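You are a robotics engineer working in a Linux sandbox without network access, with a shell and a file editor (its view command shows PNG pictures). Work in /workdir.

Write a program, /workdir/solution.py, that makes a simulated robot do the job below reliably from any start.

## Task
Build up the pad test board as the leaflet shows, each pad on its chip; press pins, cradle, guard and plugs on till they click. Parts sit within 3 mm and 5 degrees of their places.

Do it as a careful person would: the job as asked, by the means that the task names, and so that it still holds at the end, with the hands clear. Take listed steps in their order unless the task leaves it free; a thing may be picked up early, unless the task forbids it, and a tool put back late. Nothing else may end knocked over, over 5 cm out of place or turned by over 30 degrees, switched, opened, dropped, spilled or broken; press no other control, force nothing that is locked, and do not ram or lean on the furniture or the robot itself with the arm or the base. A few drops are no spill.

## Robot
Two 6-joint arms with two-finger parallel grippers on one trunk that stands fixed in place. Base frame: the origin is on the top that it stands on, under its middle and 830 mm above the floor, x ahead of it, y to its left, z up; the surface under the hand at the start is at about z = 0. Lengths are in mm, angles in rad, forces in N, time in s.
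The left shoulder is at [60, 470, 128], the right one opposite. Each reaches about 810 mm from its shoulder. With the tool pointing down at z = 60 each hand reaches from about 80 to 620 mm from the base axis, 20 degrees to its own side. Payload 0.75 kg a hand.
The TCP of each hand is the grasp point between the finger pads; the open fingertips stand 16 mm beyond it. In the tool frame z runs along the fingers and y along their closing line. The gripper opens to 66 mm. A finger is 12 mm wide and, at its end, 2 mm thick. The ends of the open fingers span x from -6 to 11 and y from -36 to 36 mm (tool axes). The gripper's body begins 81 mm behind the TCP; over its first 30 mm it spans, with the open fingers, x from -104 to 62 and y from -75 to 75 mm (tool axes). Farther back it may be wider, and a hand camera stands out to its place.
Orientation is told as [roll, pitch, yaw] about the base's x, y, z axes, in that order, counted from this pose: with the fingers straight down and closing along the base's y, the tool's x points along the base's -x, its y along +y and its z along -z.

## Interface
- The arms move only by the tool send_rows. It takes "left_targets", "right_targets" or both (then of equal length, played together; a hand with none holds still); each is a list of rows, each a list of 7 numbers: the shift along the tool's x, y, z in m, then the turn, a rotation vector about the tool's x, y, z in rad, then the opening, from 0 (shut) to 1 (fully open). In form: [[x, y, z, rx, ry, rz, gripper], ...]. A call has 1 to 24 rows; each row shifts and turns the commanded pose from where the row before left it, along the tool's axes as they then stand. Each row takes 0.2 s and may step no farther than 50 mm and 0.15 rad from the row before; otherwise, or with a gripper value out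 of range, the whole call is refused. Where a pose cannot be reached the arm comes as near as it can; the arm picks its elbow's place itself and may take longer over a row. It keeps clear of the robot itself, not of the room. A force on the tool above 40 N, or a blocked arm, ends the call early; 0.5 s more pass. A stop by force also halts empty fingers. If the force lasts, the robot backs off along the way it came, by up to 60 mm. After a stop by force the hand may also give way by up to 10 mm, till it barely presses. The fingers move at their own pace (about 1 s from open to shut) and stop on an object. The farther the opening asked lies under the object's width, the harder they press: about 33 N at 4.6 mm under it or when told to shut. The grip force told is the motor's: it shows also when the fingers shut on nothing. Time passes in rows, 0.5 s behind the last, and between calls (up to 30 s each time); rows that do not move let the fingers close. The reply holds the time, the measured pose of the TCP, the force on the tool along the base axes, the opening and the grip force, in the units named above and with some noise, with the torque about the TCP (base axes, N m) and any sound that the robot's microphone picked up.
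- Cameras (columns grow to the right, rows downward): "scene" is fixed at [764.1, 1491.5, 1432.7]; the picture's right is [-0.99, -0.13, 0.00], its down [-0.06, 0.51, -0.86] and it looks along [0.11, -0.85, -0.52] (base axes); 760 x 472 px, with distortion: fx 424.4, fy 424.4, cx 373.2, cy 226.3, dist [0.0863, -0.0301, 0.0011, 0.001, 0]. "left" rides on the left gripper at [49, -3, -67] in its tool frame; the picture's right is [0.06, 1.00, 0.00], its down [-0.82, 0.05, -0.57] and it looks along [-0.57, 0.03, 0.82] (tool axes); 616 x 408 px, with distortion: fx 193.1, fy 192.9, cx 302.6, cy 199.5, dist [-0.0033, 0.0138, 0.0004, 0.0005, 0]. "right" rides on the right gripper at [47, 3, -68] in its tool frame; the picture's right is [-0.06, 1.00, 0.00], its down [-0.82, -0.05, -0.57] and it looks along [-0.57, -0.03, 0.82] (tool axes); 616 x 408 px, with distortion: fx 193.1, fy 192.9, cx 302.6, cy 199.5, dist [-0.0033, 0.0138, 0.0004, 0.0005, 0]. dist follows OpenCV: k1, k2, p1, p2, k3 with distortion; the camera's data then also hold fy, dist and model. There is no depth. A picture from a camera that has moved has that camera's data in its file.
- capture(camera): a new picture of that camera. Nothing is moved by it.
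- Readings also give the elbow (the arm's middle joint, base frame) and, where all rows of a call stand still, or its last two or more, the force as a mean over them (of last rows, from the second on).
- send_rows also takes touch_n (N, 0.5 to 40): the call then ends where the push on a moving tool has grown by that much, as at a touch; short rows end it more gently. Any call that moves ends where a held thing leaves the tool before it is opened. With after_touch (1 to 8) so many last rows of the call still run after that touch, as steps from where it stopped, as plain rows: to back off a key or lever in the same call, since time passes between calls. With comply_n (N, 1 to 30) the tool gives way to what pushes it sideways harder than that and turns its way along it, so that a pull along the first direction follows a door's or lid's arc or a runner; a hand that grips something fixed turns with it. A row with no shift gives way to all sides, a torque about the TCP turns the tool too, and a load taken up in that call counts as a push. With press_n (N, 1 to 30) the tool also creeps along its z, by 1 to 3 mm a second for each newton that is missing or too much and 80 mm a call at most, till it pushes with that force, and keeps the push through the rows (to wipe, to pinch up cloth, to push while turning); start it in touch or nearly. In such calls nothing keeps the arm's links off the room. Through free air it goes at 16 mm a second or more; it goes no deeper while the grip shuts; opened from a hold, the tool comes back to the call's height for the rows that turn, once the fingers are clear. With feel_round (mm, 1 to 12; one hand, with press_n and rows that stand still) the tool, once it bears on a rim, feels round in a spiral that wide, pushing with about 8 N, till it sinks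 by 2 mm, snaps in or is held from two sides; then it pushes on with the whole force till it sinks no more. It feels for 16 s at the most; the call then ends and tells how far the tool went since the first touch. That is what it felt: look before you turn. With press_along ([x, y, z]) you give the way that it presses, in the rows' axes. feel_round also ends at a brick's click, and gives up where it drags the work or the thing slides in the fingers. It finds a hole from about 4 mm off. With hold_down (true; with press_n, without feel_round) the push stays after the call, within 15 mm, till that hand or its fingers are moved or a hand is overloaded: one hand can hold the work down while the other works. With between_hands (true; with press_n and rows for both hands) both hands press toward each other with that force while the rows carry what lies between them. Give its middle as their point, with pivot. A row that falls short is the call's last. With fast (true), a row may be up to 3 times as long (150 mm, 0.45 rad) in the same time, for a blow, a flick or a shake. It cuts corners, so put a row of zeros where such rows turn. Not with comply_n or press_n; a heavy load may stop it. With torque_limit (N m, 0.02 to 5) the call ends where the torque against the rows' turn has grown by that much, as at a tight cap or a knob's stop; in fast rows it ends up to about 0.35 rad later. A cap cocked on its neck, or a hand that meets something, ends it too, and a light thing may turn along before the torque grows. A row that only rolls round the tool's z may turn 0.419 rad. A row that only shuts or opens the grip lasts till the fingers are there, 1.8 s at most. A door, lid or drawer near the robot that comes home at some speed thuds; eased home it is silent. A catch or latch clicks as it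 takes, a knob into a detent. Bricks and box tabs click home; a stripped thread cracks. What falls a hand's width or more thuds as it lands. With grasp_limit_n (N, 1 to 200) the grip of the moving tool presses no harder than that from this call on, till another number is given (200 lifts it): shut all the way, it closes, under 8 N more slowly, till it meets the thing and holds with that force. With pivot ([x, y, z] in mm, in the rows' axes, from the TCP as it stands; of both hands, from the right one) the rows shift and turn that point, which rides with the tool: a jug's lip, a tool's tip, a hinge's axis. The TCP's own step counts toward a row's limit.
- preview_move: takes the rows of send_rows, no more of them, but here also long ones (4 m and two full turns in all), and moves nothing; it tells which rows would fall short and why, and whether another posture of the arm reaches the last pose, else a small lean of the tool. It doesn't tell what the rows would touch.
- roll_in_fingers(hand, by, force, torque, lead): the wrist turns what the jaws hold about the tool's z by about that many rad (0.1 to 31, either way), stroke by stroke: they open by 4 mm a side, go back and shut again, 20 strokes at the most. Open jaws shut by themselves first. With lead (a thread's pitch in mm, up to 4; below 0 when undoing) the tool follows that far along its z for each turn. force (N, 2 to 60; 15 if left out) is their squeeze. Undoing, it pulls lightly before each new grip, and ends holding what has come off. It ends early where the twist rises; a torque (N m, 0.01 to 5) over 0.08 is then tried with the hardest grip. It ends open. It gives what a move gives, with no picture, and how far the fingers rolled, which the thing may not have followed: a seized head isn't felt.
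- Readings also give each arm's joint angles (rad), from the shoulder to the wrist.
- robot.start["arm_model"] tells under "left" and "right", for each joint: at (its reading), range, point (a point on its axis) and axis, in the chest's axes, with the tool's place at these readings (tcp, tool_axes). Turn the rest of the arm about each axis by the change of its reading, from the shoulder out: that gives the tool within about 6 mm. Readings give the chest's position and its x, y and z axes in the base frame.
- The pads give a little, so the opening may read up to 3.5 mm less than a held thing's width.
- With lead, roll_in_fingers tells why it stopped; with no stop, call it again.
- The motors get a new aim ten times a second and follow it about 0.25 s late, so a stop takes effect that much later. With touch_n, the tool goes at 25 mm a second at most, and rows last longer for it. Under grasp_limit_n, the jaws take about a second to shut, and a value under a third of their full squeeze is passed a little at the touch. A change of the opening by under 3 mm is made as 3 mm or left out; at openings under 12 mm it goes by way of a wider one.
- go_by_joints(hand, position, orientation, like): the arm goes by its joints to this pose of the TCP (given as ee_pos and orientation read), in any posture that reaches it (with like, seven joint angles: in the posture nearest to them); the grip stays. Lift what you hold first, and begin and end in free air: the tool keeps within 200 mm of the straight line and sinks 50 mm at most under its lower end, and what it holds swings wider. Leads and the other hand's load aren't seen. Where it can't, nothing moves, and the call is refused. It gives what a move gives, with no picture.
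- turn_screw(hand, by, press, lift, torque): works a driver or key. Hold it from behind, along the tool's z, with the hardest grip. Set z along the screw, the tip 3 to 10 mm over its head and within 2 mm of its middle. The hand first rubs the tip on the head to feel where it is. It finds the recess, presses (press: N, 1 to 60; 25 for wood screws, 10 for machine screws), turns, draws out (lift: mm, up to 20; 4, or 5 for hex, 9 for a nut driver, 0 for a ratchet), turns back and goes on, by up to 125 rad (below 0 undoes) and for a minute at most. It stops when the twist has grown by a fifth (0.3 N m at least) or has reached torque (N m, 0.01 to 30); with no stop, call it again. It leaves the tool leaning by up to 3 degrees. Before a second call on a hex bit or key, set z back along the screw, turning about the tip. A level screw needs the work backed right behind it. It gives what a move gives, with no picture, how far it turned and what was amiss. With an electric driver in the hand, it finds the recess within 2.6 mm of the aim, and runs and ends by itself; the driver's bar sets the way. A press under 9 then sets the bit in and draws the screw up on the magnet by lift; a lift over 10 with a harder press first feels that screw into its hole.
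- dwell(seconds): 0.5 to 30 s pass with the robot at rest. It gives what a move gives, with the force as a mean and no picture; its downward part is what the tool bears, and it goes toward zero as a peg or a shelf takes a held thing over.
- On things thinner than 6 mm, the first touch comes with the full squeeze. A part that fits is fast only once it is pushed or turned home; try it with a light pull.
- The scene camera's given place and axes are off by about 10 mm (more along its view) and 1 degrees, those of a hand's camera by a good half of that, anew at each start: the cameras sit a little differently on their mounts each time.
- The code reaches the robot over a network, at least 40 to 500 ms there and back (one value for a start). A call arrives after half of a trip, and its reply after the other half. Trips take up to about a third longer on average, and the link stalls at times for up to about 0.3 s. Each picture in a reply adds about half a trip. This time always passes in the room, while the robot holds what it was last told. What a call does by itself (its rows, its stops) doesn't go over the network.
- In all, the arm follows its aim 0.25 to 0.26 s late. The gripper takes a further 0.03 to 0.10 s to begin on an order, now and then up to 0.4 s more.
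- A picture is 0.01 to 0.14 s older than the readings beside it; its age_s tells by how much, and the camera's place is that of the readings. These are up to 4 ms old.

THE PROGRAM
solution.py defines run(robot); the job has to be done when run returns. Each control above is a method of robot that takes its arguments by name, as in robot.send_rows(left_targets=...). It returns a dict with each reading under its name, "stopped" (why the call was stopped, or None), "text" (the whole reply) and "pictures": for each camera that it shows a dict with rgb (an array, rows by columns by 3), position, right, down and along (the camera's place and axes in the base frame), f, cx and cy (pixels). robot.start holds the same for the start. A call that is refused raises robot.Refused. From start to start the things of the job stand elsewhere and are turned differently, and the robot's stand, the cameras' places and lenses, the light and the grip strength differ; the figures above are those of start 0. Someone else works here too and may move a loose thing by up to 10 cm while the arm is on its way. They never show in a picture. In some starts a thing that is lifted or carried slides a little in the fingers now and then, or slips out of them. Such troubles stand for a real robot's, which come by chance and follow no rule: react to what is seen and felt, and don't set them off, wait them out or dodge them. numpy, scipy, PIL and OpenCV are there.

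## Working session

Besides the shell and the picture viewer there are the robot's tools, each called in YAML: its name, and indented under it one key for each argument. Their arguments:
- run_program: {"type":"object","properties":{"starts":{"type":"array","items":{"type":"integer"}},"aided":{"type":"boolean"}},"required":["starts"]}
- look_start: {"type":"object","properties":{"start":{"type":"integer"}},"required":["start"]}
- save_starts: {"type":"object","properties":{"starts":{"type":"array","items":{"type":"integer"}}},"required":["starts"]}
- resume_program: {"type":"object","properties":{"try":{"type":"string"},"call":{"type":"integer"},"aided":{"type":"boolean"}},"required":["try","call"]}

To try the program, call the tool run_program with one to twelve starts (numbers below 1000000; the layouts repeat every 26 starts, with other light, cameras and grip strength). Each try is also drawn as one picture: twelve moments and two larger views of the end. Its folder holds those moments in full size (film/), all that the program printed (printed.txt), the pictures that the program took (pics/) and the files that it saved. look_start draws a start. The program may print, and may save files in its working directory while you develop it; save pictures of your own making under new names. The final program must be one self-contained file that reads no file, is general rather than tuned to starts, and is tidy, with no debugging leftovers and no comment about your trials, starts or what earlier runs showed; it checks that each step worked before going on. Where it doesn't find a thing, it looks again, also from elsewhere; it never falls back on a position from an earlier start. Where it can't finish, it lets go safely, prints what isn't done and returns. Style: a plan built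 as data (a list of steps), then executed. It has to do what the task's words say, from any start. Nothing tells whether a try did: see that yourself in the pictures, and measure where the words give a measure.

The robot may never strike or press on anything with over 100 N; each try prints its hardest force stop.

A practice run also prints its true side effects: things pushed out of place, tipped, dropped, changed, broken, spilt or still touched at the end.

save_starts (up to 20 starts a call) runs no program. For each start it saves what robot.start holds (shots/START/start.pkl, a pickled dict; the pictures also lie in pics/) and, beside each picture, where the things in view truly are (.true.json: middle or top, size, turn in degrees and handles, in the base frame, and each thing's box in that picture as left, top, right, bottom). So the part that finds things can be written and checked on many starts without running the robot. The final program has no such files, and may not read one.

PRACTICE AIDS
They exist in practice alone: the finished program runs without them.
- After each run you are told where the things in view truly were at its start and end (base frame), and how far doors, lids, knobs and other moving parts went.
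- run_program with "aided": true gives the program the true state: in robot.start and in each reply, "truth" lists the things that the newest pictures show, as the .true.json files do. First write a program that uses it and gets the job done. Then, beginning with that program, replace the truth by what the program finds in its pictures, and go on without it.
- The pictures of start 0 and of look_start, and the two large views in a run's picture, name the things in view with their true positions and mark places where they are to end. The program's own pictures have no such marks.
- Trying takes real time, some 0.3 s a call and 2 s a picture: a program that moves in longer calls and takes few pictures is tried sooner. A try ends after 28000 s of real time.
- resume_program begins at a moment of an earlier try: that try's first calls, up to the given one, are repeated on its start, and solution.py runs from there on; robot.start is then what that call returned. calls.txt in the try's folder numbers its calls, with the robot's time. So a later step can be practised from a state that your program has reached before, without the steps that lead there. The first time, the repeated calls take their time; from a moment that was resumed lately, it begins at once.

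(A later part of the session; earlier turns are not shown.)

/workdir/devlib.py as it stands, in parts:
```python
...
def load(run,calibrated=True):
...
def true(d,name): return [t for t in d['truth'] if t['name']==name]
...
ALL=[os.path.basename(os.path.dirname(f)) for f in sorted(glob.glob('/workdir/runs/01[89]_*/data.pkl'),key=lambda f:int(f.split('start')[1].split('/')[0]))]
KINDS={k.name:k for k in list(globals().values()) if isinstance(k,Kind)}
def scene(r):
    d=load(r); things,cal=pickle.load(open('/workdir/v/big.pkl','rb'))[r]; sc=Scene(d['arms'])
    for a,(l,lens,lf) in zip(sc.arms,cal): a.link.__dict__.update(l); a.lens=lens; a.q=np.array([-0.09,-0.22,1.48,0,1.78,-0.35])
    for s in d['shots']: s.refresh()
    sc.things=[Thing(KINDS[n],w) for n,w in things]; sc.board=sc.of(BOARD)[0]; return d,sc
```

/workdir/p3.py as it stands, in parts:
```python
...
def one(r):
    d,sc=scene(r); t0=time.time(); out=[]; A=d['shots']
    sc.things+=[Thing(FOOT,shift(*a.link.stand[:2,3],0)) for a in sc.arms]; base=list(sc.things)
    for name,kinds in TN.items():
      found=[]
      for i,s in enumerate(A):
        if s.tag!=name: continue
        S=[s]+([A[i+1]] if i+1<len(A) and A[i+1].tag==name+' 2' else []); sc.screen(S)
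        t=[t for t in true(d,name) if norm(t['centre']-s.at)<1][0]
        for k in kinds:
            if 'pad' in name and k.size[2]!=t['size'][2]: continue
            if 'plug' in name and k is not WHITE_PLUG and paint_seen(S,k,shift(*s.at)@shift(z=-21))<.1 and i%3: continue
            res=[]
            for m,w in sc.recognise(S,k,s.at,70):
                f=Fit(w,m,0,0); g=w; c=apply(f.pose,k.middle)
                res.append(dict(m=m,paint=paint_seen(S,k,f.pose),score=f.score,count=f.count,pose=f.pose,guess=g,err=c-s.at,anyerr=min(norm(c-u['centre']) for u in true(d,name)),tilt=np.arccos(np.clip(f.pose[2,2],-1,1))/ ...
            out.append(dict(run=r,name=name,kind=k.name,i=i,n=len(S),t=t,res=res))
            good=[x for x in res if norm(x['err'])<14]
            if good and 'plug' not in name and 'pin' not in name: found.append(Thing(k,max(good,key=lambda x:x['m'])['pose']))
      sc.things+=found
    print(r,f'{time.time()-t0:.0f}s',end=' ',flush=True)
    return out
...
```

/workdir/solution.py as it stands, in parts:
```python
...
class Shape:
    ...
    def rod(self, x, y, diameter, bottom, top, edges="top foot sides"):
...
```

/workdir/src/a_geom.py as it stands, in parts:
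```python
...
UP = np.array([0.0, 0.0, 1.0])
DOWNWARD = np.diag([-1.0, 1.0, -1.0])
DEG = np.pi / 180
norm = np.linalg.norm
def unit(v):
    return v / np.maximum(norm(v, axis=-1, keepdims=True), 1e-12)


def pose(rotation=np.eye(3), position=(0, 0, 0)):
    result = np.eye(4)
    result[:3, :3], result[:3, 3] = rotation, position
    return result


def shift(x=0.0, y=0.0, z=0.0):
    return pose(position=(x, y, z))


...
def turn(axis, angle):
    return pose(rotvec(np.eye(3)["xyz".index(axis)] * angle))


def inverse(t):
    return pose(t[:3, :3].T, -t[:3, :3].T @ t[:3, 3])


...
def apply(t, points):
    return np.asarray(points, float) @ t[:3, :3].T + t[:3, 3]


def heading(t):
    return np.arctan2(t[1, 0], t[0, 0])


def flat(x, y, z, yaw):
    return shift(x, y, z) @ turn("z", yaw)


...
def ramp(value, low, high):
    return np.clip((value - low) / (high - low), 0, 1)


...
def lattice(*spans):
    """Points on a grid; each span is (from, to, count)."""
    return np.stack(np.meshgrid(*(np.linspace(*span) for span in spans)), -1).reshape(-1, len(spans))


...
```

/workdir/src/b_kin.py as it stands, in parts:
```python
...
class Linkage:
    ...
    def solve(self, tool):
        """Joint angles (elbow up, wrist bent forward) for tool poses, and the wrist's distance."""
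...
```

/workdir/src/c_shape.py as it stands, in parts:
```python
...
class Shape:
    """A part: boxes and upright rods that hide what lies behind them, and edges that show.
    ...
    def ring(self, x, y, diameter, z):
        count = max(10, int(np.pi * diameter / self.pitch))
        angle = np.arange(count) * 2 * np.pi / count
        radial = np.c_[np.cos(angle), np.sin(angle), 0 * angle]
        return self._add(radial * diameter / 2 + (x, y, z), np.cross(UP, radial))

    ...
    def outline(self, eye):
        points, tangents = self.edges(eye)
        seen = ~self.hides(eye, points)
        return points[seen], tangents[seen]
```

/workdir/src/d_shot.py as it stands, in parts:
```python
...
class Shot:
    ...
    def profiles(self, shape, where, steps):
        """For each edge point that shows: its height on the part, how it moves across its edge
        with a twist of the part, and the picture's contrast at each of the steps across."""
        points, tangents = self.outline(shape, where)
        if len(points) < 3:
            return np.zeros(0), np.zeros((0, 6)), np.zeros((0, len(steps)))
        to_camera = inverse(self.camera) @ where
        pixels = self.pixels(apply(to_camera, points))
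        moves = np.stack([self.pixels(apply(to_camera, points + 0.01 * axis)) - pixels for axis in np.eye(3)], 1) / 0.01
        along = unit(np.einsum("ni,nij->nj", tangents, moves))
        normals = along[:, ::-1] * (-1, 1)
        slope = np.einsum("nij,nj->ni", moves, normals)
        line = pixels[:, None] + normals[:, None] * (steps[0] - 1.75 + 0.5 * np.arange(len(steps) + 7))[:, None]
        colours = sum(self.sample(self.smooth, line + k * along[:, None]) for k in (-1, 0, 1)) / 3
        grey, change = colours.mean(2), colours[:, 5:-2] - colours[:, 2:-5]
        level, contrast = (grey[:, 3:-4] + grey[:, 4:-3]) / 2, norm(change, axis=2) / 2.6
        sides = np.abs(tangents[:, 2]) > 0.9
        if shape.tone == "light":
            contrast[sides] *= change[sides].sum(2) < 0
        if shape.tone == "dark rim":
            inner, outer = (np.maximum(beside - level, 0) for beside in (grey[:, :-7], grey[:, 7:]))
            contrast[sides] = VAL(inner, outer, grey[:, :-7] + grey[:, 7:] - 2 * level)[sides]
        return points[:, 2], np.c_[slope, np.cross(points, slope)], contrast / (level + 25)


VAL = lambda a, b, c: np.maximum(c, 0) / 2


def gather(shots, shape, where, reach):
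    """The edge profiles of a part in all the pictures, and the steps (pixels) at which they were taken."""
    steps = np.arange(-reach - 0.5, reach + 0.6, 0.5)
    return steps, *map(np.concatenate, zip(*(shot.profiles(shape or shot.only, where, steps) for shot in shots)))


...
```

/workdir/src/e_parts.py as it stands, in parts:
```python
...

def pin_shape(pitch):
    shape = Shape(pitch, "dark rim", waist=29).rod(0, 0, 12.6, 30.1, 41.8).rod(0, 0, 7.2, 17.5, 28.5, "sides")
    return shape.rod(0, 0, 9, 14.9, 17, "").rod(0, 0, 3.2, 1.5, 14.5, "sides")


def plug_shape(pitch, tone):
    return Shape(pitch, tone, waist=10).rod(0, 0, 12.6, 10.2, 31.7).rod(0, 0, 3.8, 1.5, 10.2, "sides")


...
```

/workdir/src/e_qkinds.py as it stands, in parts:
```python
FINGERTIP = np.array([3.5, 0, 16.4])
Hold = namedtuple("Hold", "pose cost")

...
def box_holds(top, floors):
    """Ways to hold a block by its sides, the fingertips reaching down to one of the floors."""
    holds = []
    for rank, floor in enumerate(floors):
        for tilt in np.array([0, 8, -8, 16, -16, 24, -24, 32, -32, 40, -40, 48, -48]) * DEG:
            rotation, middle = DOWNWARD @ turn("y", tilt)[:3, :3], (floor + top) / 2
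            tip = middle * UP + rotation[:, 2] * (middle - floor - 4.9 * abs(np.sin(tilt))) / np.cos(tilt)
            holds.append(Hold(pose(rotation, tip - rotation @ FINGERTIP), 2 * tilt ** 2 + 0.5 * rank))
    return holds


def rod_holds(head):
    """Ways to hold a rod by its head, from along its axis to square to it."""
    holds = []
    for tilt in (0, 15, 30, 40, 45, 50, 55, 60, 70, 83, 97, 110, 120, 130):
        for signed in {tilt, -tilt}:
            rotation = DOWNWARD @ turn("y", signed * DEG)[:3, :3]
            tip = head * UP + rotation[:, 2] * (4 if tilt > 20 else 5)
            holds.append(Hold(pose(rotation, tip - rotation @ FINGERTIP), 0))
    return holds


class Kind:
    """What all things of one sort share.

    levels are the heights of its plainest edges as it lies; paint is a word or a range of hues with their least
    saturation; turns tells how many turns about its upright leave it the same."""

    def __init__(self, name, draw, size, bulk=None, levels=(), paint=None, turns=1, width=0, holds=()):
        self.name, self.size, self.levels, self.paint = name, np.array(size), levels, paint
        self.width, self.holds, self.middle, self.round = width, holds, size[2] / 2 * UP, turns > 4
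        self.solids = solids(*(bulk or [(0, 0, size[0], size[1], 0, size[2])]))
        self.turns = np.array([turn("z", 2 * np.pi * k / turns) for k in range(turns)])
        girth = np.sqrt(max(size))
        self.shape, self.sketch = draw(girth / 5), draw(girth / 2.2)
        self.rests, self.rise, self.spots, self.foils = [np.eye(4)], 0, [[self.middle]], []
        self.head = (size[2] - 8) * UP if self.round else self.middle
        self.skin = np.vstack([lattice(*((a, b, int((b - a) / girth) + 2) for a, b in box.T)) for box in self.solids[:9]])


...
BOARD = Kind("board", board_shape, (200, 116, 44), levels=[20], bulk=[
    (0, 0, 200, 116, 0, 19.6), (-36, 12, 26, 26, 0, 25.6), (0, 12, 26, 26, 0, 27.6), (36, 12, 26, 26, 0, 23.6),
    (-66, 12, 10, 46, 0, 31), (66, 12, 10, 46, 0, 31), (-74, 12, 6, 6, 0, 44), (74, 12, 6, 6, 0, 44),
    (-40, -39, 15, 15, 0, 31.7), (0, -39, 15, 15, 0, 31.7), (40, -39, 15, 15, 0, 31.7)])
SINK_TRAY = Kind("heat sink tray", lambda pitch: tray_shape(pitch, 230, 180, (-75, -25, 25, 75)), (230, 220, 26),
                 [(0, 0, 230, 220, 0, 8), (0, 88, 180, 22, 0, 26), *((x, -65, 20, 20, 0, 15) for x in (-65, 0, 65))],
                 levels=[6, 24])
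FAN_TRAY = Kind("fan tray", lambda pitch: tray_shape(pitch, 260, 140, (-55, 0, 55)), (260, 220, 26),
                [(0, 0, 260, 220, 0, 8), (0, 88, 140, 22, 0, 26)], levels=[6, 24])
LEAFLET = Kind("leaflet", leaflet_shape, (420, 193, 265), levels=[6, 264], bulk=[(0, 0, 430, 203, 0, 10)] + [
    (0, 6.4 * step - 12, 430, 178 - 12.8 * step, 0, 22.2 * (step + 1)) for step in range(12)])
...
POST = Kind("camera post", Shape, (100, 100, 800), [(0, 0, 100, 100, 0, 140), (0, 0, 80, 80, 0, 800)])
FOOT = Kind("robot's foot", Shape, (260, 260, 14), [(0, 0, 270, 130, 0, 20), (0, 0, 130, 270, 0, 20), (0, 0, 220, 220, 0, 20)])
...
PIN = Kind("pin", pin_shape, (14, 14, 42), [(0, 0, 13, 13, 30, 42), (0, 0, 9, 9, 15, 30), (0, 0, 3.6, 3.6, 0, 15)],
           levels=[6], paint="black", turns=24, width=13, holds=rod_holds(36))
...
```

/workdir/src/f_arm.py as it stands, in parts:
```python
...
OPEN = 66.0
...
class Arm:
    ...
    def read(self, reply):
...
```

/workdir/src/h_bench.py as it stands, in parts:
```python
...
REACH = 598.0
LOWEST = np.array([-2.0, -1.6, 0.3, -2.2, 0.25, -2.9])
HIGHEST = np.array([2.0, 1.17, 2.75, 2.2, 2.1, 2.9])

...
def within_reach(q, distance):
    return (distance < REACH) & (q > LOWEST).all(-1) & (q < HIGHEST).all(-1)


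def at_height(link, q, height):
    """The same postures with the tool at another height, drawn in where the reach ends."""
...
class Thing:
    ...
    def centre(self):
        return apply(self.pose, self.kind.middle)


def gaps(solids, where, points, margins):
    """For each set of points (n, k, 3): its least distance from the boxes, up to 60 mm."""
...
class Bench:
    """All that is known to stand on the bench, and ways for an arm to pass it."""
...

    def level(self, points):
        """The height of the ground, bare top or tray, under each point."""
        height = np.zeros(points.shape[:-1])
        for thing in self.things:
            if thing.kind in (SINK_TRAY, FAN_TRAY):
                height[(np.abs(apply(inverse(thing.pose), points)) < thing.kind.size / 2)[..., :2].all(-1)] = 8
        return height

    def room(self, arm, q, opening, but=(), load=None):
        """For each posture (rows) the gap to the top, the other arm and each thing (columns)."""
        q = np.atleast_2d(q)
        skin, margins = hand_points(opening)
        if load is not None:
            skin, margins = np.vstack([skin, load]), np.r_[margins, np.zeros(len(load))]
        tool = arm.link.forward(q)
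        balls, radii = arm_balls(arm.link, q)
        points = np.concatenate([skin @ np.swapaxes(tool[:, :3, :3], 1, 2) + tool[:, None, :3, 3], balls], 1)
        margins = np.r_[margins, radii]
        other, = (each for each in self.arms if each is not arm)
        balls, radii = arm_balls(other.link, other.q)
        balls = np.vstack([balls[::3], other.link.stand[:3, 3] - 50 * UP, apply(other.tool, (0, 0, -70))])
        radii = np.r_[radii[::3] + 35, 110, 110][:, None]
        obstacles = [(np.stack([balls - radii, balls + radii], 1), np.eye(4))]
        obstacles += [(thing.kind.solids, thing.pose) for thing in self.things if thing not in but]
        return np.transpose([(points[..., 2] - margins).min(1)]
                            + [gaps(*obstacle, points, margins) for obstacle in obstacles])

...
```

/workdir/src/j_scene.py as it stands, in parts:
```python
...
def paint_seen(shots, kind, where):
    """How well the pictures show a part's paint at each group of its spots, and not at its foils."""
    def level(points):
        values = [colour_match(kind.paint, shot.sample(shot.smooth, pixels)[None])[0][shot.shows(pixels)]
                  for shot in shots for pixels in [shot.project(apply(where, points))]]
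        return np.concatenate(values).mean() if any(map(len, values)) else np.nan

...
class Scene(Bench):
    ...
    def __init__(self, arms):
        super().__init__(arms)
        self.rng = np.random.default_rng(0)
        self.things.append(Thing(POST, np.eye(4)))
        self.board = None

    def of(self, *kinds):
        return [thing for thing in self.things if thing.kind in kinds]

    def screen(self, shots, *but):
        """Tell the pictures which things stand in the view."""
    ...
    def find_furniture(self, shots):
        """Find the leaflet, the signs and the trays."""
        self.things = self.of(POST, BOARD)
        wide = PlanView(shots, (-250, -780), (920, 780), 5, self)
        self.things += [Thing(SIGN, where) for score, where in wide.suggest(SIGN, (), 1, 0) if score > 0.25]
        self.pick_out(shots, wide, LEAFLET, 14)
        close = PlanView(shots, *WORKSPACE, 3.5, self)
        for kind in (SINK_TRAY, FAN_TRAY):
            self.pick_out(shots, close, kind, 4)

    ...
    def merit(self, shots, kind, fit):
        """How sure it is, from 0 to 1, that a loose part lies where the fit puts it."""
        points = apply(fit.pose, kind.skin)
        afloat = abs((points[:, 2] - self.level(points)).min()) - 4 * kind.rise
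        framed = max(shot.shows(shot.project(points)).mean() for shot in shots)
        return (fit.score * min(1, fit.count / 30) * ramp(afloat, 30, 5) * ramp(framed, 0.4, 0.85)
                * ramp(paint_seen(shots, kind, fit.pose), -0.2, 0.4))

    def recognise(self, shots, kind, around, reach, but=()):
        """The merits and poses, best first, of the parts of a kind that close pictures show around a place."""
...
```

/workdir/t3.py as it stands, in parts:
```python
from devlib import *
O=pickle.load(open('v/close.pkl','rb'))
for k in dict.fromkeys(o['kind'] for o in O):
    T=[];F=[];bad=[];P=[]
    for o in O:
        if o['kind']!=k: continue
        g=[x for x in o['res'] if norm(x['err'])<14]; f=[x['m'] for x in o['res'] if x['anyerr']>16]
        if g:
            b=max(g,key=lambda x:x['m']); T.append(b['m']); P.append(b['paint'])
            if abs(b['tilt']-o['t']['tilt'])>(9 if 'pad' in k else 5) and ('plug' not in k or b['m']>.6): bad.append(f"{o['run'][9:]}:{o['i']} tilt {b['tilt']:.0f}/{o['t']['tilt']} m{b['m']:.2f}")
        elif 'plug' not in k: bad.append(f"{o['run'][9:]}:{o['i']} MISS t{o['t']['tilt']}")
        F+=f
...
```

View /workdir/v/a.png

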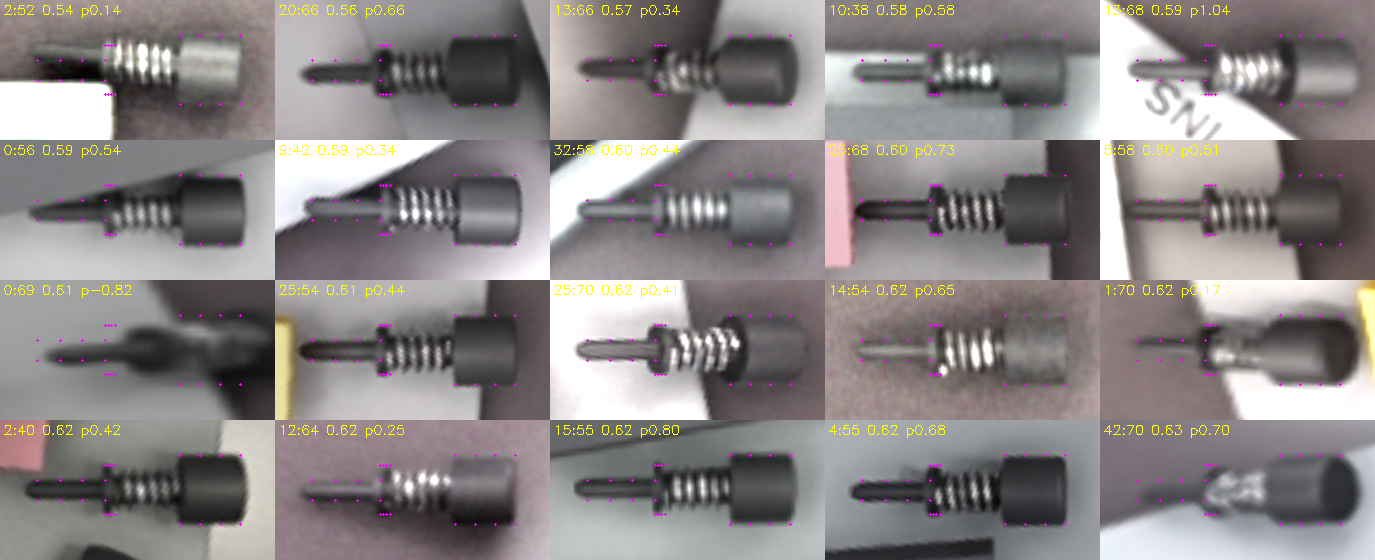

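```bash
cd /workdir; cat > t.py <<'E'
from devlib import *
Z=pickle.load(open('v/pins.pkl','rb')); last=None; R={}; P=[]
for r,i,w,score,paint,dt,m in Z:
    if r!=last: d,sc=scene(r); last=r
    s=d['shots'][i]; steps,h,sl,c=gather([s],PIN.shape,w,1.5); p,t=s.outline(PIN.shape,w); mm=norm(apply(w,PIN.middle)-s.camera[:3,3])/193
    for a,b,cc in zip(h,t,c):
        key=('side',int(np.digitize(a,(16,29)))) if abs(b[2])>.9 else ('ring',round(a)); R.setdefault(key,[]).append((steps[cc.argmax()]*mm,cc.max()))
for k in sorted(R): a=np.array(R[k]); print(k,len(a),a[:,0].mean().round(2),a[:,0].std().round(2),np.percentile(a[:,1],[10,25,50]))
E
OMP_NUM_THREADS=1 python t.py
cat > p6.py <<'E'
from devlib import *
from multiprocessing import Pool
import time
cv2.setNumThreads(1)
O=pickle.load(open('v/close.pkl','rb')); Z={(z[0],z[1]):z for z in pickle.load(open('v/pins.pkl','rb')) if z[4]>0}
def one(r):
    d,sc=scene(r); A=d['shots']; sc.things+=[Thing(FOOT,shift(*a.link.stand[:2,3],0)) for a in sc.arms]; out=[]
    for o in O:
        if o['run']==r and o['name'] not in('push pin','sensor plug'):
            g=[x for x in o['res'] if norm(x['err'])<14]
            if g: sc.things.append(Thing(KINDS[o['kind']],max(g,key=lambda x:x['m'])['pose']))
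    L=[z[2] for k,z in Z.items() if k[0]==r]+[shift(*t['centre'])@shift(z=-21) for t in true(d,'push pin') if t['tilt']<5]
    for o in O:
        if o['run']!=r or (r,o['i']) not in Z: continue
        S=A[o['i']:o['i']+o['n']]; w=Z[r,o['i']][2]; t0=time.time(); c=sc.recognise(S,PIN,S[0].at,70)
        T=max([m for m,p in c if norm(apply(p,PIN.head)-apply(w,PIN.head))<4 and p[:3,2]@w[:3,2]>.97],default=0)
        F=max([m for m,p in c if not any(norm(apply(p,PIN.head)-apply(u,PIN.head))<12 and p[:3,2]@u[:3,2]>.9 for u in L)],default=0)
        out.append((T,F,time.time()-t0,r[9:]+':'+str(o['i'])))
    return out
if __name__=='__main__':
    R=sum(Pool(2).map(one,ALL,1),[]); T,F,t=np.array([x[:3] for x in R]).T
    print(np.percentile(T,[0,5,10,25,50]),np.percentile(F,[50,75,95,100]),(T>F).mean(),t.mean(),[(x[3],round(x[0],2),round(x[1],2)) for x in R if x[0]<.45 or x[1]>.45])
E
OMP_NUM_THREADS=1 python p6.py
```

```text
('ring', 30) 1969 0.24 0.86 [0.05 0.09 0.15]
('ring', 42) 2069 -0.12 0.72 [0.06 0.1  0.16]
('side', 0) 1724 -0.17 0.57 [0.09 0.14 0.21]
('side', 1) 1384 -0.55 0.88 [0.09 0.13 0.18]
('side', 2) 1566 -0.42 0.5 [0.08 0.11 0.2 ]
[0.   0.37 0.45 0.58 0.63] [0.22 0.32 0.39 0.5 ] 0.9534883720930233 1.063538163207298 [('1:70', np.float64(0.39), np.float64(0.42)), ('2:52', np.float64(0.31), np.float64(0.35)), ('8:54', np.float64(0.3), np.float64(0.19)), ('8:58', np.float64(0.44), np.float64(0.3)), ('21:70', np.float64(0.44), np.float64(0.15)), ('24:64', np.float64(0.43), np.float64(0.0)), ('25:70', 0, np.float64(0.13)), ('42:54', np.float64(0.37), np.float64(0.2)), ('42:56', np.float64(0.35), np.float64(0.5))]
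```

```bash
cd /workdir; python - <<'E'
s=open('src/e_parts.py').read()
i=s.index("def pin_shape"); j=s.index("def plug_shape")
s=s[:i]+'''def pin_shape(pitch):
    shape = Shape(pitch, "dark rim", waist=29).rod(0, 0, 12.3, 30.1, 41.8, "sides").rod(0, 0, 6.6, 17.5, 28.5, "sides")
    shape.ring(0, 0, 13.6, 30.1).ring(0, 0, 13.4, 41.8)
    return shape.rod(0, 0, 9, 14.9, 17, "").rod(0, 0, 3.1, 1.5, 14.5, "sides")


'''+s[j:]
open('src/e_parts.py','w').write(s)
s=open('src/d_shot.py').read()
s=s.replace('''            inner, outer = (np.maximum(beside - level, 0) for beside in (grey[:, :-7], grey[:, 7:]))
            contrast[sides] = VAL(inner, outer, grey[:, :-7] + grey[:, 7:] - 2 * level)[sides]
''','''            contrast[sides] = np.maximum((grey[:, :-7] + grey[:, 7:]) / 2 - level, 0)[sides]
''').replace("VAL = lambda a, b, c: np.maximum(c, 0) / 2\n\n\n","")
open('src/d_shot.py','w').write(s)
s=open('src/j_scene.py').read()
s=s.replace("-0.2, 0.4))","-0.2, 0.33))")
open('src/j_scene.py','w').write(s)
E
OMP_NUM_THREADS=1 python p6.py; OMP_NUM_THREADS=1 python p3.py >/dev/null; python t3.py | cut -c1-260; python - <<'E'
from devlib import *
d=load(ALL[0]); print(np.array(d['start']['arm_model']['left']['range']))
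E
grep -h -B1 -A1 CUT runs/019_start{9,12}/printed.txt | cut -c1-300; tail -3 runs/019_start9/calls.txt | cut -c1-400
```

```text
[0.   0.36 0.52 0.61 0.69] [0.26 0.33 0.4  0.58] 0.9534883720930233 1.1767869356066682 [('1:70', 0, np.float64(0.58)), ('2:52', np.float64(0.37), np.float64(0.36)), ('8:54', np.float64(0.36), np.float64(0.0)), ('8:58', 0, np.float64(0.33)), ('14:50', np.float64(0.76), np.float64(0.49)), ('25:70', 0, np.float64(0.14)), ('42:56', 0, np.float64(0.47))]
heat sink 23 true [0.65 0.67 0.71 0.74 0.86] paint [1. 1. 1. 1. 1. 1.] false [0.22 0.23 0.25 0.26] []
cradle 23 true [0.67 0.76 0.79 0.83 0.88] paint [0.96 1.   1.   1.   1.   1.  ] false [0.37 0.37 0.37 0.37] []
guard 23 true [0.54 0.65 0.78 0.85 0.95] paint [1. 1. 1. 1. 1. 1.] false [0. 0. 0. 0.] []
fan 46 true [0.59 0.63 0.68 0.72 0.79] paint [1.25 1.53 2.   2.18 2.22 2.48] false [0. 0. 0. 0.] ['0:48 tilt 7/0 m0.65']
pin 86 true [0.36 0.49 0.63 0.69 0.87] paint [0.05 0.16 0.35 0.48 0.59 0.98] false [0.12 0.17 0.41 0.67] ['0:58 MISS t0', '0:69 tilt 98/114 m0.46', '1:56 tilt 89/82 m0.57', '2:38 tilt 84/75 m0.76', '11:64 MISS t0', '21:58 MISS t0', '42:56 MISS t83', '42:64 MIS
pink pad 23 true [0.72 0.73 0.85 0.88 0.93] paint [0.4  0.54 1.   1.   1.   1.  ] false [0.04 0.32 0.86 1.  ] ['10:69 tilt 10/0 m0.86']
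blue pad 23 true [0.76 0.78 0.83 0.85 0.9 ] paint [1. 1. 1. 1. 1. 1.] false [0. 0. 0. 0.] ['2:44 tilt 11/0 m0.85', '7:42 tilt 11/0 m0.83']
yellow pad 23 true [0.81 0.81 0.85 0.86 0.91] paint [1. 1. 1. 1. 1. 1.] false [0. 0. 0. 0.] ['11:56 tilt 11/0 m0.87', '19:42 tilt 10/0 m0.87']
red plug 35 true [0.22 0.24 0.27 0.61 0.87] paint [0. 0. 0. 1. 1. 1.] false [0.15 0.19 0.34 0.5 ] ['2:60 tilt 99/90 m0.63', '11:42 tilt 73/90 m0.61', '13:52 tilt 95/90 m0.79', '23:46 tilt 95/90 m0.87', '25:50 tilt 98/90 m0.86', '42:52 tilt 95/90 m0.63']
white plug 24 true [0.29 0.44 0.5  0.57 0.8 ] paint [0.36 0.66 1.14 1.33 1.53 3.49] false [0.28 0.38 0.52 0.61] ['4:49 tilt 96/90 m0.67', '12:38 tilt 98/90 m0.62', '20:46 tilt 97/90 m0.80', '23:56 tilt 98/90 m0.73']
orange plug 32 true [0.19 0.22 0.27 0.66 0.82] paint [0. 0. 0. 1. 1. 1.] false [0.15 0.18 0.22 0.42] ['13:42 tilt 96/90 m0.69', '17:42 tilt 97/90 m0.69', '19:62 tilt 96/90 m0.73', '23:42 tilt 103/90 m0.73', '25:48 tilt 96/90 m0.66']
[[-3.05  3.05]
 [-1.82  1.22]
 [ 0.    0.  ]
 [ 0.03  3.11]
 [-3.05  3.05]
 [-1.83  2.2 ]
 [-3.05  3.05]]
16 [-1.82 -0.82]
CUT left [649.61 212.06 132.36] time: 319.5 stopped in row 11 (left hand): the force on the tool passed its limit at 40 N (the readings are from after the stop); the commanded pose is now the measured one
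--
16 [-1.91 -3.57]
CUT right [ 644.93 -184.22  135.38] time: 333.3 stopped in row 20 (right hand): the force on the tool passed its limit at 40 N (the readings are from after the stop); the commanded pose is now the measured one
223 383.0 s capture
224 388.7 s send_rows
225 391.2 s send_rows
```

```bash
cd /workdir; python - <<'E'
s=open('src/d_shot.py').read()
s=s.replace("contrast[sides] *= change[sides].sum(2) < 0","contrast *= ~(sides & (points[:, 2] > shape.waist))[:, None] | (change.sum(2) < 0)")
open('src/d_shot.py','w').write(s)
s=open('src/h_bench.py').read()
s=s.replace('''    def level(self, points):''','''    def level(self, points, margin=0):''').replace('''        for thing in self.things:
            if thing.kind in (SINK_TRAY, FAN_TRAY):
                height[(np.abs(apply(inverse(thing.pose), points)) < thing.kind.size / 2)[..., :2].all(-1)] = 8
''','''        for tray in self.of(SINK_TRAY, FAN_TRAY):
            height[(np.abs(apply(inverse(tray.pose), points)) < tray.kind.size / 2 + margin)[..., :2].all(-1)] = 8
''').replace('''    def level(''','''    def of(self, *kinds):
        return [thing for thing in self.things if thing.kind in kinds]

    def level(''')
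s=s.replace("[(points[..., 2] - margins).min(1)]","[(points[..., 2] - self.level(points, 2) - margins).min(1)]").replace("the gap to the top,","the gap to the ground,")
s=s.replace("LOWEST = np.array([-2.0, -1.6, 0.3, -2.2, 0.25, -2.9])","LOWEST = np.array([-2.0, -1.6, 0.3, -2.4, 0.25, -2.98])").replace("[2.0, 1.17, 2.75, 2.2, 2.1, 2.9]","[2.0, 1.17, 2.75, 2.4, 2.15, 2.98]")
open('src/h_bench.py','w').write(s)
s=open('src/j_scene.py').read()
s=s.replace('''    def of(self, *kinds):
        return [thing for thing in self.things if thing.kind in kinds]

''','').replace("self.things.append(Thing(POST, np.eye(4)))","self.things = [Thing(POST, np.eye(4))] + [Thing(FOOT, shift(*arm.told.stand[:2, 3])) for arm in arms]").replace("self.of(POST, BOARD)","self.of(POST, FOOT, BOARD)")
open('src/j_scene.py','w').write(s)
s=open('src/e_qkinds.py').read()
s=s.replace("[(0, 0, 230, 220, 0, 8), (0, 88","[(0, 88").replace("[(0, 0, 260, 220, 0, 8), (0, 88","[(0, 88")
i=s.index("def rod_holds"); j=s.index("class Kind")
s=s[:i]+'''def rod_holds(head):
    """Ways to hold a rod by its head, from along its axis to square to it and beyond.

    Only those that leave its tip on the camera's side are good for putting it in."""
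    holds = []
    for tilt in (0, 15, 30, 40, 45, 50, 55, 60, 70, 83, 90, 97, 110, 120, 130):
        for signed in {tilt, -tilt}:
            rotation = DOWNWARD @ turn("y", signed * DEG)[:3, :3]
            tip = head * UP + rotation[:, 2] * (3.5 if tilt > 20 else 5)
            holds.append(Hold(pose(rotation, tip - rotation @ FINGERTIP), 0, signed <= 0))
    return holds


'''+s[j:]
s=s.replace('namedtuple("Hold", "pose cost")','namedtuple("Hold", "pose cost final")').replace("2 * tilt ** 2 + 0.5 * rank))","2 * tilt ** 2 + 0.5 * rank, True))")
open('src/e_qkinds.py','w').write(s)
s=open('devlib.py').read()
s=s.replace("sc.things=[Thing(KINDS[n],w) for n,w in things];","sc.things+=[Thing(KINDS[n],w) for n,w in things if n!='camera post'];")
open('devlib.py','w').write(s)
E
cat > src/k_grasp.py <<'E'


# ---------------------------------------------------------------- choosing grasps

Move = namedtuple("Move", "cost arm hold opening pick place goal")


def upright(kind, where):
    """The same pose, with a lying rod rolled so that its y axis is level."""
    axis = where[:3, 2]
    if not kind.round or abs(axis[2]) > 0.95:
        return where
    across = unit(np.cross(UP, axis))
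    return pose(np.c_[np.cross(across, axis), across, axis], where[:3, 3])


def reach_costs(bench, arm, kind, where, openings, wanted, but):
    """For each hold of a thing at this pose: the cost of the best way to take it, its joint angles and opening."""
    lying = kind.round and abs(where[2, 2]) < 0.95
    tools = upright(kind, where) @ (kind.turns[::12] if lying else kind.turns) @ np.array(
        [hold.pose for hold in kind.holds])[:, None]
    q, reach = arm.link.solve(tools)
    cost = (np.square(ramp(np.minimum(q - LOWEST, HIGHEST - q), 0.3, 0)).sum(-1) + ramp(reach, 560, REACH)
            + 0.1 * np.square(q[..., 3]) + 0.02 * np.square(q[..., 5]) + (1 + tools[..., 2, 2]))
    cost[~(within_reach(q, reach) & (tools[..., 2, 2] < -0.45) & wanted[:, None])] = np.inf
    cost = cost[..., None] + 0.6 * np.arange(len(openings))
    index = np.nonzero(np.isfinite(cost[..., 0]))
    loose = [thing.kind is LEAFLET for thing in bench.things if thing not in but]
    for rank, opening in enumerate(openings if len(index[0]) else []):
        room = np.minimum(*(bench.room(arm, each, opening, but) for each in (
            q[index], at_height(arm.link, q[index], tools[index][:, 2, 3] + 20))))
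        room[:, 0] += 2.5
        room[:, 2:][:, loose] = room[:, 2:][:, loose] / 5 + 1
        cost[(*index, rank)] += np.where(room.min(1) < -2, np.inf, 2 * np.square(np.maximum(1 - room / 3, 0)).sum(1))
    rows = np.arange(len(cost))
    turns, ranks = np.unravel_index(cost.reshape(len(cost), -1).argmin(1), cost.shape[1:])
    return cost[rows, turns, ranks], q[rows, turns], np.array(openings)[ranks]


def pick_costs(bench, arm, kind, where, but=()):
    openings = [min(kind.width + extra, OPEN) for extra in (12, 6)]
    cost, q, opening = reach_costs(bench, arm, kind, where, openings, np.ones(len(kind.holds), bool), but)
    return cost + [hold.cost for hold in kind.holds], q, opening


def place_costs(bench, arm, thing, where, wanted):
    return reach_costs(bench, arm, thing.kind, where, [thing.kind.width + 6], wanted, [thing])


def cheapest(arm, thing, picks, places, goal):
    total = picks[0] + places[0]
    k = total.argmin()
    return Move(total[k], arm, thing.kind.holds[k], picks[2][k], picks[1][k], places[1][k], goal)


def free_spots(bench, thing, rng, count):
    """Poses in which a thing could lie well clear of all others."""
    kind, spots = thing.kind, []
    points = np.c_[rng.uniform((60, -420), (760, 420), (600, 2)), np.zeros(600)]
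    around = points[:, None] + lattice((-1, 1, 3), (-1, 1, 3), (0, 0, 1)) * (max(kind.size) / 2 + 12)
    levels = bench.level(around)
    good = (np.ptp(levels, axis=1) == 0) & (norm(points[:, :2] - bench.board.pose[:2, 3], axis=1) < 330)
    good &= bench.on_top(around).all(1)
    for other in bench.things:
        if other is not thing:
            good &= gaps(other.kind.solids, other.pose, around, np.zeros(9)) > 22
    for point, level in list(zip(points[good], levels[good, 0]))[:count]:
        spots.append(flat(*point[:2], level, rng.uniform(-np.pi, np.pi)) @ kind.rests[0])
    return spots


def choose_move(bench, thing, seat, rng, arms):
    """The best way to bring a thing to its seat, or else to a spot from where that is easy."""
    kind = thing.kind
    final = np.array([hold.final for hold in kind.holds])
    picks = {arm: pick_costs(bench, arm, kind, thing.pose) for arm in arms}
    seats = {arm: place_costs(bench, arm, thing, seat, final) for arm in bench.arms}
    best = min((cheapest(arm, thing, picks[arm], seats[arm], seat) for arm in arms), key=lambda move: move.cost)
    detour = 3.0
    for spot in free_spots(bench, thing, rng, 40) if best.cost > 2 * detour else []:
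        onward = min((pick_costs(bench, arm, kind, spot, [thing])[0] + seats[arm][0]).min() for arm in bench.arms)
        for arm in arms if onward + detour < best.cost else []:
            move = cheapest(arm, thing, picks[arm], place_costs(bench, arm, thing, spot, np.isfinite(picks[arm][0])), spot)
            if move.cost + onward / 2 + detour < best.cost:
                best = move._replace(cost=move.cost + onward / 2 + detour)
    return best
E
cat > p7.py <<'E'
from devlib import *
from multiprocessing import Pool
import time
cv2.setNumThreads(1)
O=pickle.load(open('v/close.pkl','rb')); Z={(z[0],z[1]):z for z in pickle.load(open('v/pins.pkl','rb'))}
Bench.on_top=lambda s,p:np.ones(p.shape[:-1],bool)
SEATS=[('blue pad',-36,12,25.6),('pink pad',0,12,27.6),('yellow pad',36,12,23.6),('heat sink',0,12,31.6),('pin',-66,-6,22.6),('pin',66,-6,22.6),('pin',-66,30,22.6),('pin',66,30,22.6),('cradle',0,12,49.6),('fan',-22,12,64.6),('fan',22,12,64.6),('guard',0,12,72.6),('red plug',-40,-39,21.7),('white plug',0,-39,21.7),('orange plug',40,-39,21.7)]
def world(r):
    d,sc=scene(r); seen=set()
    for o in sorted([o for o in O if o['run']==r],key=lambda o:-max([x['m'] for x in o['res'] if norm(x['err'])<14],default=0)):
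        if o['i'] in seen: continue
        seen.add(o['i']); k=KINDS[o['kind']]; g=[x for x in o['res'] if norm(x['err'])<14]
        w=Z[r,o['i']][2] if (r,o['i']) in Z else g[0]['pose'] if g else shift(*o['t']['centre'])@shift(z=-21)
        w=w.copy(); w[2,3]+=o['t']['centre'][2]-apply(w,k.middle)[2]
        if o['t']['tilt']==0: w=flat(*apply(w,k.middle)[:2],o['t']['centre'][2]-k.middle[2],heading(w))
        sc.things.append(Thing(k,w))
    for a in sc.arms: a.q=a.link.solve(shift(*a.link.stand[:2,3])@turn('z',-5*DEG*a.link.side)@shift(300,0,320)@pose(DOWNWARD))[0]
    return d,sc
def one(r):
    d,sc=world(r); t0=time.time(); done=[]; o=r[9:].ljust(3); rng=np.random.default_rng(0)
    for n,x,y,z in SEATS:
        c=[t for t in sc.of(KINDS[n]) if t not in done]; seat=sc.board.pose@shift(x,y,z)
        if not c: o+=' none'; continue
        t=c[0]; m=choose_move(sc,t,seat,rng,sc.arms); o+=f' {m.arm.name[0]}{m.cost:.0f}'
        if np.isinf(m.cost): o+=f'[{n} pick {[round(pick_costs(sc,a,t.kind,t.pose)[0].min(),1) for a in sc.arms]} seat {[round(place_costs(sc,a,t,seat,np.array([h.final for h in t.kind.holds]))[0].min(),1) for a in sc.arms]}]'.replace('np.float64','')
        elif m.goal is not seat: t.pose=m.goal; m=choose_move(sc,t,seat,rng,sc.arms); o+=f'>{m.arm.name[0]}{m.cost:.0f}'+('' if m.goal is seat else '>')
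        t.pose=seat; done.append(t)
    print(o,f'{time.time()-t0:.0f}s',flush=True)
if __name__=='__main__': Pool(2).map(one,ALL,1)
E
OMP_NUM_THREADS=1 python p7.py
```

```text
1   linf[blue pad pick [(inf), (inf)] seat [(inf), (0.5)]] linf[pink pad pick [(inf), (inf)] seat [(inf), (0.4)]] linf[yellow pad pick [(inf), (inf)] seat [(inf), (0.3)]] linf[heat sink pick [(inf), (inf)] seat [(inf), (0.0)]] linf[pin pick [(inf), (7.5)] seat [(0.4), (0.1)]] r1 linf[pin pick [(inf), (inf)] seat [(2.1), (0.3)]] linf[pin pick [(inf), (inf)] seat [(inf), (0.0)]] linf[cradle pick [(0.0), (inf)] seat [(inf), (0.0)]] r4 r1 linf[guard pick [(0.0), (inf)] seat [(inf), (0.0)]] l5 l1 l1 14s
0   r8 r9>l4 linf[yellow pad pick [(inf), (inf)] seat [(0.5), (inf)]] linf[heat sink pick [(inf), (inf)] seat [(0.8), (3.9)]] r8>l1 linf[pin pick [(inf), (inf)] seat [(0.3), (inf)]] linf[pin pick [(inf), (inf)] seat [(0.0), (0.1)]] r4>l1 l2 l1 l2 l2 l7>r4 linf[white plug pick [(0.0), (inf)] seat [(inf), (0.8)]] linf[orange plug pick [(0.0), (2.4)] seat [(inf), (2.6)]] 28s
2   l0 l0 l0 l0 l6 l1 l1 l3>l1 r0 r0 r0 r0 r2 r1 r4>r1 16s
4   r4>l1 r3 r3 linf[heat sink pick [(inf), (0.0)] seat [(0.1), (inf)]] r2 r3>r1 r4>l1 r2 linf[cradle pick [(inf), (inf)] seat [(0.1), (inf)]] l1 linf[fan pick [(inf), (inf)] seat [(0.5), (inf)]] linf[guard pick [(inf), (inf)] seat [(0.1), (inf)]] linf[red plug pick [(inf), (inf)] seat [(0.1), (0.3)]] linf[white plug pick [(inf), (inf)] seat [(0.2), (0.2)]] linf[orange plug pick [(inf), (inf)] seat [(0.9), (0.2)]] 18s
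5   r0 r0 r1 r0 r8>r1 r4>r1 r1 r3 linf[cradle pick [(8.4), (inf)] seat [(inf), (0.0)]] l2 l4>r1 linf[guard pick [(inf), (inf)] seat [(inf), (0.0)]] linf[red plug pick [(0.4), (inf)] seat [(inf), (0.0)]] l4>r1 linf[orange plug pick [(inf), (inf)] seat [(inf), (0.8)]] 21s
7   l0 l0 l0 l0 l2 l2 l2 l1 r0 r0 l1 r1 r2 r6>r1 r6>r1 18s
8   linf[blue pad pick [(inf), (inf)] seat [(inf), (0.4)]] linf[pink pad pick [(inf), (inf)] seat [(1.0), (0.5)]] linf[yellow pad pick [(inf), (inf)] seat [(0.6), (1.2)]] linf[heat sink pick [(inf), (inf)] seat [(0.9), (3.8)]] linf[pin pick [(inf), (inf)] seat [(inf), (0.1)]] r11>l4> r2 r6>r2 l3 l4 l3 l3 linf[red plug pick [(0.0), (inf)] seat [(inf), (inf)]] linf[white plug pick [(0.0), (inf)] seat [(inf), (inf)]] l1 21s
9   r2 r2 r3 linf[heat sink pick [(inf), (0.0)] seat [(0.3), (inf)]] r4 r4>r1 linf[pin pick [(inf), (inf)] seat [(0.0), (0.3)]] r7>r2 linf[cradle pick [(inf), (inf)] seat [(0.2), (inf)]] l3 linf[fan pick [(inf), (inf)] seat [(0.6), (inf)]] linf[guard pick [(inf), (inf)] seat [(0.2), (inf)]] l5>r1 none linf[orange plug pick [(2.8), (inf)] seat [(inf), (0.2)]] 17s
10  r1 r1 r1 linf[heat sink pick [(inf), (0.0)] seat [(0.1), (inf)]] linf[pin pick [(inf), (inf)] seat [(0.6), (0.1)]] r3 r1 r9>r1 linf[cradle pick [(inf), (inf)] seat [(0.0), (inf)]] l1 l6 linf[guard pick [(inf), (inf)] seat [(0.0), (inf)]] linf[red plug pick [(0.1), (inf)] seat [(0.7), (inf)]] l2 linf[orange plug pick [(1.1), (inf)] seat [(0.1), (inf)]] 17s
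11  r0 r0 r1 r1 linf[pin pick [(inf), (inf)] seat [(0.3), (0.0)]] r9>r1 r3>r1 r0 linf[cradle pick [(inf), (inf)] seat [(0.0), (0.5)]] l1 l1 linf[guard pick [(inf), (inf)] seat [(0.0), (0.7)]] l1 linf[white plug pick [(0.9), (inf)] seat [(0.2), (inf)]] linf[orange plug pick [(inf), (inf)] seat [(0.0), (inf)]] 20s
12  linf[blue pad pick [(inf), (inf)] seat [(0.5), (3.0)]] r10>r2 linf[yellow pad pick [(inf), (inf)] seat [(0.9), (0.4)]] linf[heat sink pick [(inf), (inf)] seat [(inf), (0.2)]] linf[pin pick [(inf), (inf)] seat [(0.1), (4.1)]] r9>r2 linf[pin pick [(inf), (inf)] seat [(0.2), (4.4)]] none linf[cradle pick [(0.0), (inf)] seat [(inf), (0.2)]] l1 r3 r1 l3 l3 l1 15s
14  l0 l0 l0 l0 l1 l1 l1 l4>l1 r0 r1 r0 r0 l1 r2 r4>l1 14s
13  r0 r0 r0 r0 r1 linf[pin pick [(inf), (inf)] seat [(0.0), (0.2)]] r4>r1 r6>r1 linf[cradle pick [(inf), (inf)] seat [(0.4), (0.1)]] l3 l1 linf[guard pick [(inf), (inf)] seat [(0.2), (0.1)]] linf[red plug pick [(inf), (inf)] seat [(inf), (inf)]] linf[white plug pick [(0.0), (inf)] seat [(inf), (inf)]] linf[orange plug pick [(inf), (inf)] seat [(0.7), (inf)]] 19s
15  r1 r1 r1 r2 r1 r4>r1 r1 linf[pin pick [(inf), (inf)] seat [(0.1), (0.1)]] linf[cradle pick [(inf), (inf)] seat [(0.0), (1.3)]] l1 l1 linf[guard pick [(inf), (inf)] seat [(0.0), (1.4)]] linf[red plug pick [(inf), (inf)] seat [(0.1), (0.0)]] l6>r3 l11>l4 19s
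17  r0 r0 r0 r0 linf[pin pick [(inf), (inf)] seat [(0.0), (0.0)]] r1 linf[pin pick [(inf), (inf)] seat [(0.0), (0.1)]] r4>r1 l3 l3 l1 linf[guard pick [(inf), (inf)] seat [(0.0), (0.2)]] linf[red plug pick [(inf), (inf)] seat [(0.2), (0.0)]] l13>l2 l5>r1 19s
20  r2 r2 r2 linf[heat sink pick [(inf), (0.0)] seat [(0.0), (inf)]] r8>r1 r3 r1 r1 linf[cradle pick [(inf), (inf)] seat [(0.0), (inf)]] l3 linf[fan pick [(inf), (inf)] seat [(0.3), (inf)]] l6 none linf[white plug pick [(inf), (inf)] seat [(0.2), (inf)]] linf[orange plug pick [(0.2), (inf)] seat [(0.0), (inf)]] 16s
19  l0 l0 l1 l0 l2 l8>l1 linf[pin pick [(inf), (inf)] seat [(0.0), (0.1)]] l7>l1 r0 r0 r0 r0 r1 r1 r1 18s
23  r1 r2 r3 r2 r5>r1 l1 r1 l4 linf[cradle pick [(inf), (inf)] seat [(inf), (0.3)]] l1 linf[fan pick [(0.2), (inf)] seat [(inf), (0.7)]] linf[guard pick [(inf), (inf)] seat [(inf), (0.4)]] l11>r1 linf[white plug pick [(inf), (inf)] seat [(inf), (0.7)]] linf[orange plug pick [(0.0), (inf)] seat [(inf), (1.6)]] 15s
21  r0 r1 r1 r0 r6 r3 r1 l0 linf[cradle pick [(inf), (inf)] seat [(1.9), (0.0)]] l0 l2 linf[guard pick [(inf), (inf)] seat [(1.2), (0.0)]] linf[red plug pick [(0.1), (inf)] seat [(inf), (0.0)]] linf[white plug pick [(inf), (inf)] seat [(inf), (0.2)]] linf[orange plug pick [(inf), (inf)] seat [(inf), (0.2)]] 16s
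24  r1 r2 r2 linf[heat sink pick [(inf), (0.6)] seat [(0.0), (inf)]] r1 r1 r1 r1 linf[cradle pick [(inf), (inf)] seat [(0.0), (inf)]] linf[fan pick [(inf), (inf)] seat [(0.4), (0.6)]] l4 l8 linf[red plug pick [(inf), (inf)] seat [(0.2), (0.1)]] linf[white plug pick [(inf), (inf)] seat [(0.8), (0.1)]] l9>l5 17s
25  r1 r1 r0 r0 r3>r1 r3>r1 r3>r1 r1 linf[cradle pick [(inf), (inf)] seat [(inf), (0.0)]] l1 linf[fan pick [(0.0), (inf)] seat [(inf), (0.4)]] linf[guard pick [(inf), (inf)] seat [(inf), (0.0)]] linf[red plug pick [(inf), (inf)] seat [(0.0), (0.4)]] l10>l2 linf[orange plug pick [(inf), (inf)] seat [(0.0), (0.1)]] 22s
32  linf[blue pad pick [(inf), (inf)] seat [(1.2), (0.4)]] r9>r1 linf[yellow pad pick [(inf), (inf)] seat [(0.5), (0.5)]] linf[heat sink pick [(inf), (inf)] seat [(0.2), (inf)]] r1 linf[pin pick [(inf), (0.3)] seat [(0.1), (0.1)]] linf[pin pick [(inf), (inf)] seat [(inf), (0.0)]] linf[pin pick [(inf), (5.2)] seat [(0.1), (0.0)]] l2 l2 l2 l2 l1 linf[white plug pick [(inf), (inf)] seat [(0.4), (inf)]] l1 20s
42  linf[blue pad pick [(inf), (inf)] seat [(0.4), (0.4)]] r4 linf[yellow pad pick [(inf), (inf)] seat [(0.3), (0.9)]] linf[heat sink pick [(inf), (5.2)] seat [(0.0), (inf)]] linf[pin pick [(inf), (inf)] seat [(0.1), (0.1)]] linf[pin pick [(inf), (5.4)] seat [(0.0), (0.3)]] linf[pin pick [(inf), (inf)] seat [(0.1), (0.0)]] r0 l0 l1 l0 l0 linf[red plug pick [(inf), (inf)] seat [(0.2), (inf)]] l3>l1 l2 26s
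```

```bash
cd /workdir; cat > t.py <<'E'
from p7 import *
import sys
def why(sc,a,kind,where,opening,but=()):
    tools=upright(kind,where)@kind.turns@np.array([h.pose for h in kind.holds])[:,None]; q,reach=a.link.solve(tools); ok=within_reach(q,reach)&(tools[...,2,2]<-.45)
    if not ok.any(): return f'IK(reach {reach[tools[...,2,2]<-.45].min():.0f})'
    room=sc.room(a,q[ok],opening,but); k=room.min(1).argmax(); names=['ground','arm']+[t.kind.name for t in sc.things if t not in but]
    return f'{names[room[k].argmin()]} {room[k].min():.0f} tilt{np.arccos(-tools[ok][k,2,2])/DEG:.0f}'
for r in ALL:
    d,sc=world(r); o=r[9:].ljust(3)
    for t in sc.things:
        if not t.kind.holds: continue
        if min(pick_costs(sc,a,t.kind,t.pose)[0].min() for a in sc.arms)<99: continue
        a=sc.arms[int(t.centre[1]<0)]
        o+=f' | {t.kind.name[:5]}({t.centre[0]:.0f},{t.centre[1]:.0f}) '+why(sc,a,t.kind,t.pose,min(t.kind.width+6,66))
    print(o)
E
OMP_NUM_THREADS=1 python t.py
```

```text
0   | yello(671,-231) leaflet -18 tilt48 | pin(494,-244) heat sink tray -4 tilt3 | heat (569,-240) leaflet -26 tilt24 | pin(703,-256) leaflet -41 tilt62
1   | pink (670,-219) leaflet -25 tilt48 | yello(758,-314) leaflet -51 tilt48 | blue (713,-266) leaflet -38 tilt48 | heat (659,-319) leaflet -40 tilt40 | pin(618,-144) board -16 tilt48 | pin(798,-333) leaflet -45 tilt56
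2  
4   | guard(755,348) leaflet -50 tilt42 | cradl(687,206) IK(reach 656) | fan(643,334) leaflet -16 tilt24 | red p(648,395) ground -4 tilt34 | white(681,426) ground -5 tilt50 | orang(508,292) ground -3 tilt30
5   | orang(642,264) fan -8 tilt40 | guard(732,237) IK(reach 726)
7  
8   | pink (656,-228) leaflet -20 tilt48 | pin(585,-343) heat sink tray -3 tilt15 | yello(744,-324) leaflet -56 tilt48 | blue (699,-276) leaflet -28 tilt48 | heat (643,-328) leaflet -43 tilt48 | orang(129,145) cradle -4 tilt30
9   | guard(751,336) leaflet -54 tilt48 | cradl(620,202) leaflet -51 tilt40 | fan(705,245) leaflet -42 tilt48 | pin(262,92) ground -2 tilt24
10  | cradl(523,153) leaflet -20 tilt40 | pin(51,-56) ground -5 tilt50 | guard(668,231) leaflet -34 tilt42
11  | pin(244,-85) heat sink tray -3 tilt32 | cradl(574,73) IK(reach 607) | guard(714,212) IK(reach 702) | orang(629,270) ground -5 tilt37
12  | yello(654,-243) leaflet -34 tilt48 | blue (607,-199) leaflet -18 tilt48 | heat (555,-255) leaflet -26 tilt32 | pin(513,-131) leaflet -10 tilt46 | pin(727,-204) leaflet -45 tilt61
13  | cradl(561,91) leaflet -42 tilt32 | guard(640,241) leaflet -52 tilt48 | red p(618,139) leaflet -31 tilt43 | orang(477,184) ground -1 tilt15 | pin(184,10) ground -2 tilt15
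14 
15  | guard(635,216) leaflet -59 tilt48 | cradl(560,74) leaflet -28 tilt48 | red p(665,182) leaflet -23 tilt53 | pin(141,-105) heat sink tray -2 tilt0
17  | guard(711,236) leaflet -44 tilt41 | pin(60,-135) heat sink tray -1 tilt46 | pin(274,-41) ground -3 tilt45
19  | pin(332,258) heat sink -3 tilt15
20  | cradl(699,251) leaflet -42 tilt48 | white(649,107) leaflet -43 tilt54 | fan(788,306) leaflet -56 tilt48
21  | guard(704,266) leaflet -24 tilt43 | cradl(566,60) leaflet -22 tilt42 | orang(436,223) fan tray -3 tilt30 | white(628,209) ground -4 tilt32
23  | guard(707,297) leaflet -59 tilt48 | cradl(608,208) leaflet -45 tilt40 | white(748,206) leaflet -44 tilt53
24  | cradl(728,262) leaflet -42 tilt48 | fan(641,202) leaflet -34 tilt48 | white(500,203) white plug 2 tilt17
25  | red p(657,105) leaflet -38 tilt61 | cradl(556,130) IK(reach 602) | guard(668,254) IK(reach 613) | orang(657,163) leaflet -16 tilt46
32  | yello(681,-278) leaflet -36 tilt48 | blue (630,-237) leaflet -24 tilt48 | heat (582,-296) leaflet -22 tilt40 | pin(696,-338) leaflet -18 tilt52 | white(309,-44) ground -3 tilt16
42  | yello(604,-213) leaflet -31 tilt48 | blue (547,-183) leaflet -20 tilt48 | red p(286,62) board -4 tilt30 | pin(634,-255) leaflet -24 tilt48
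```

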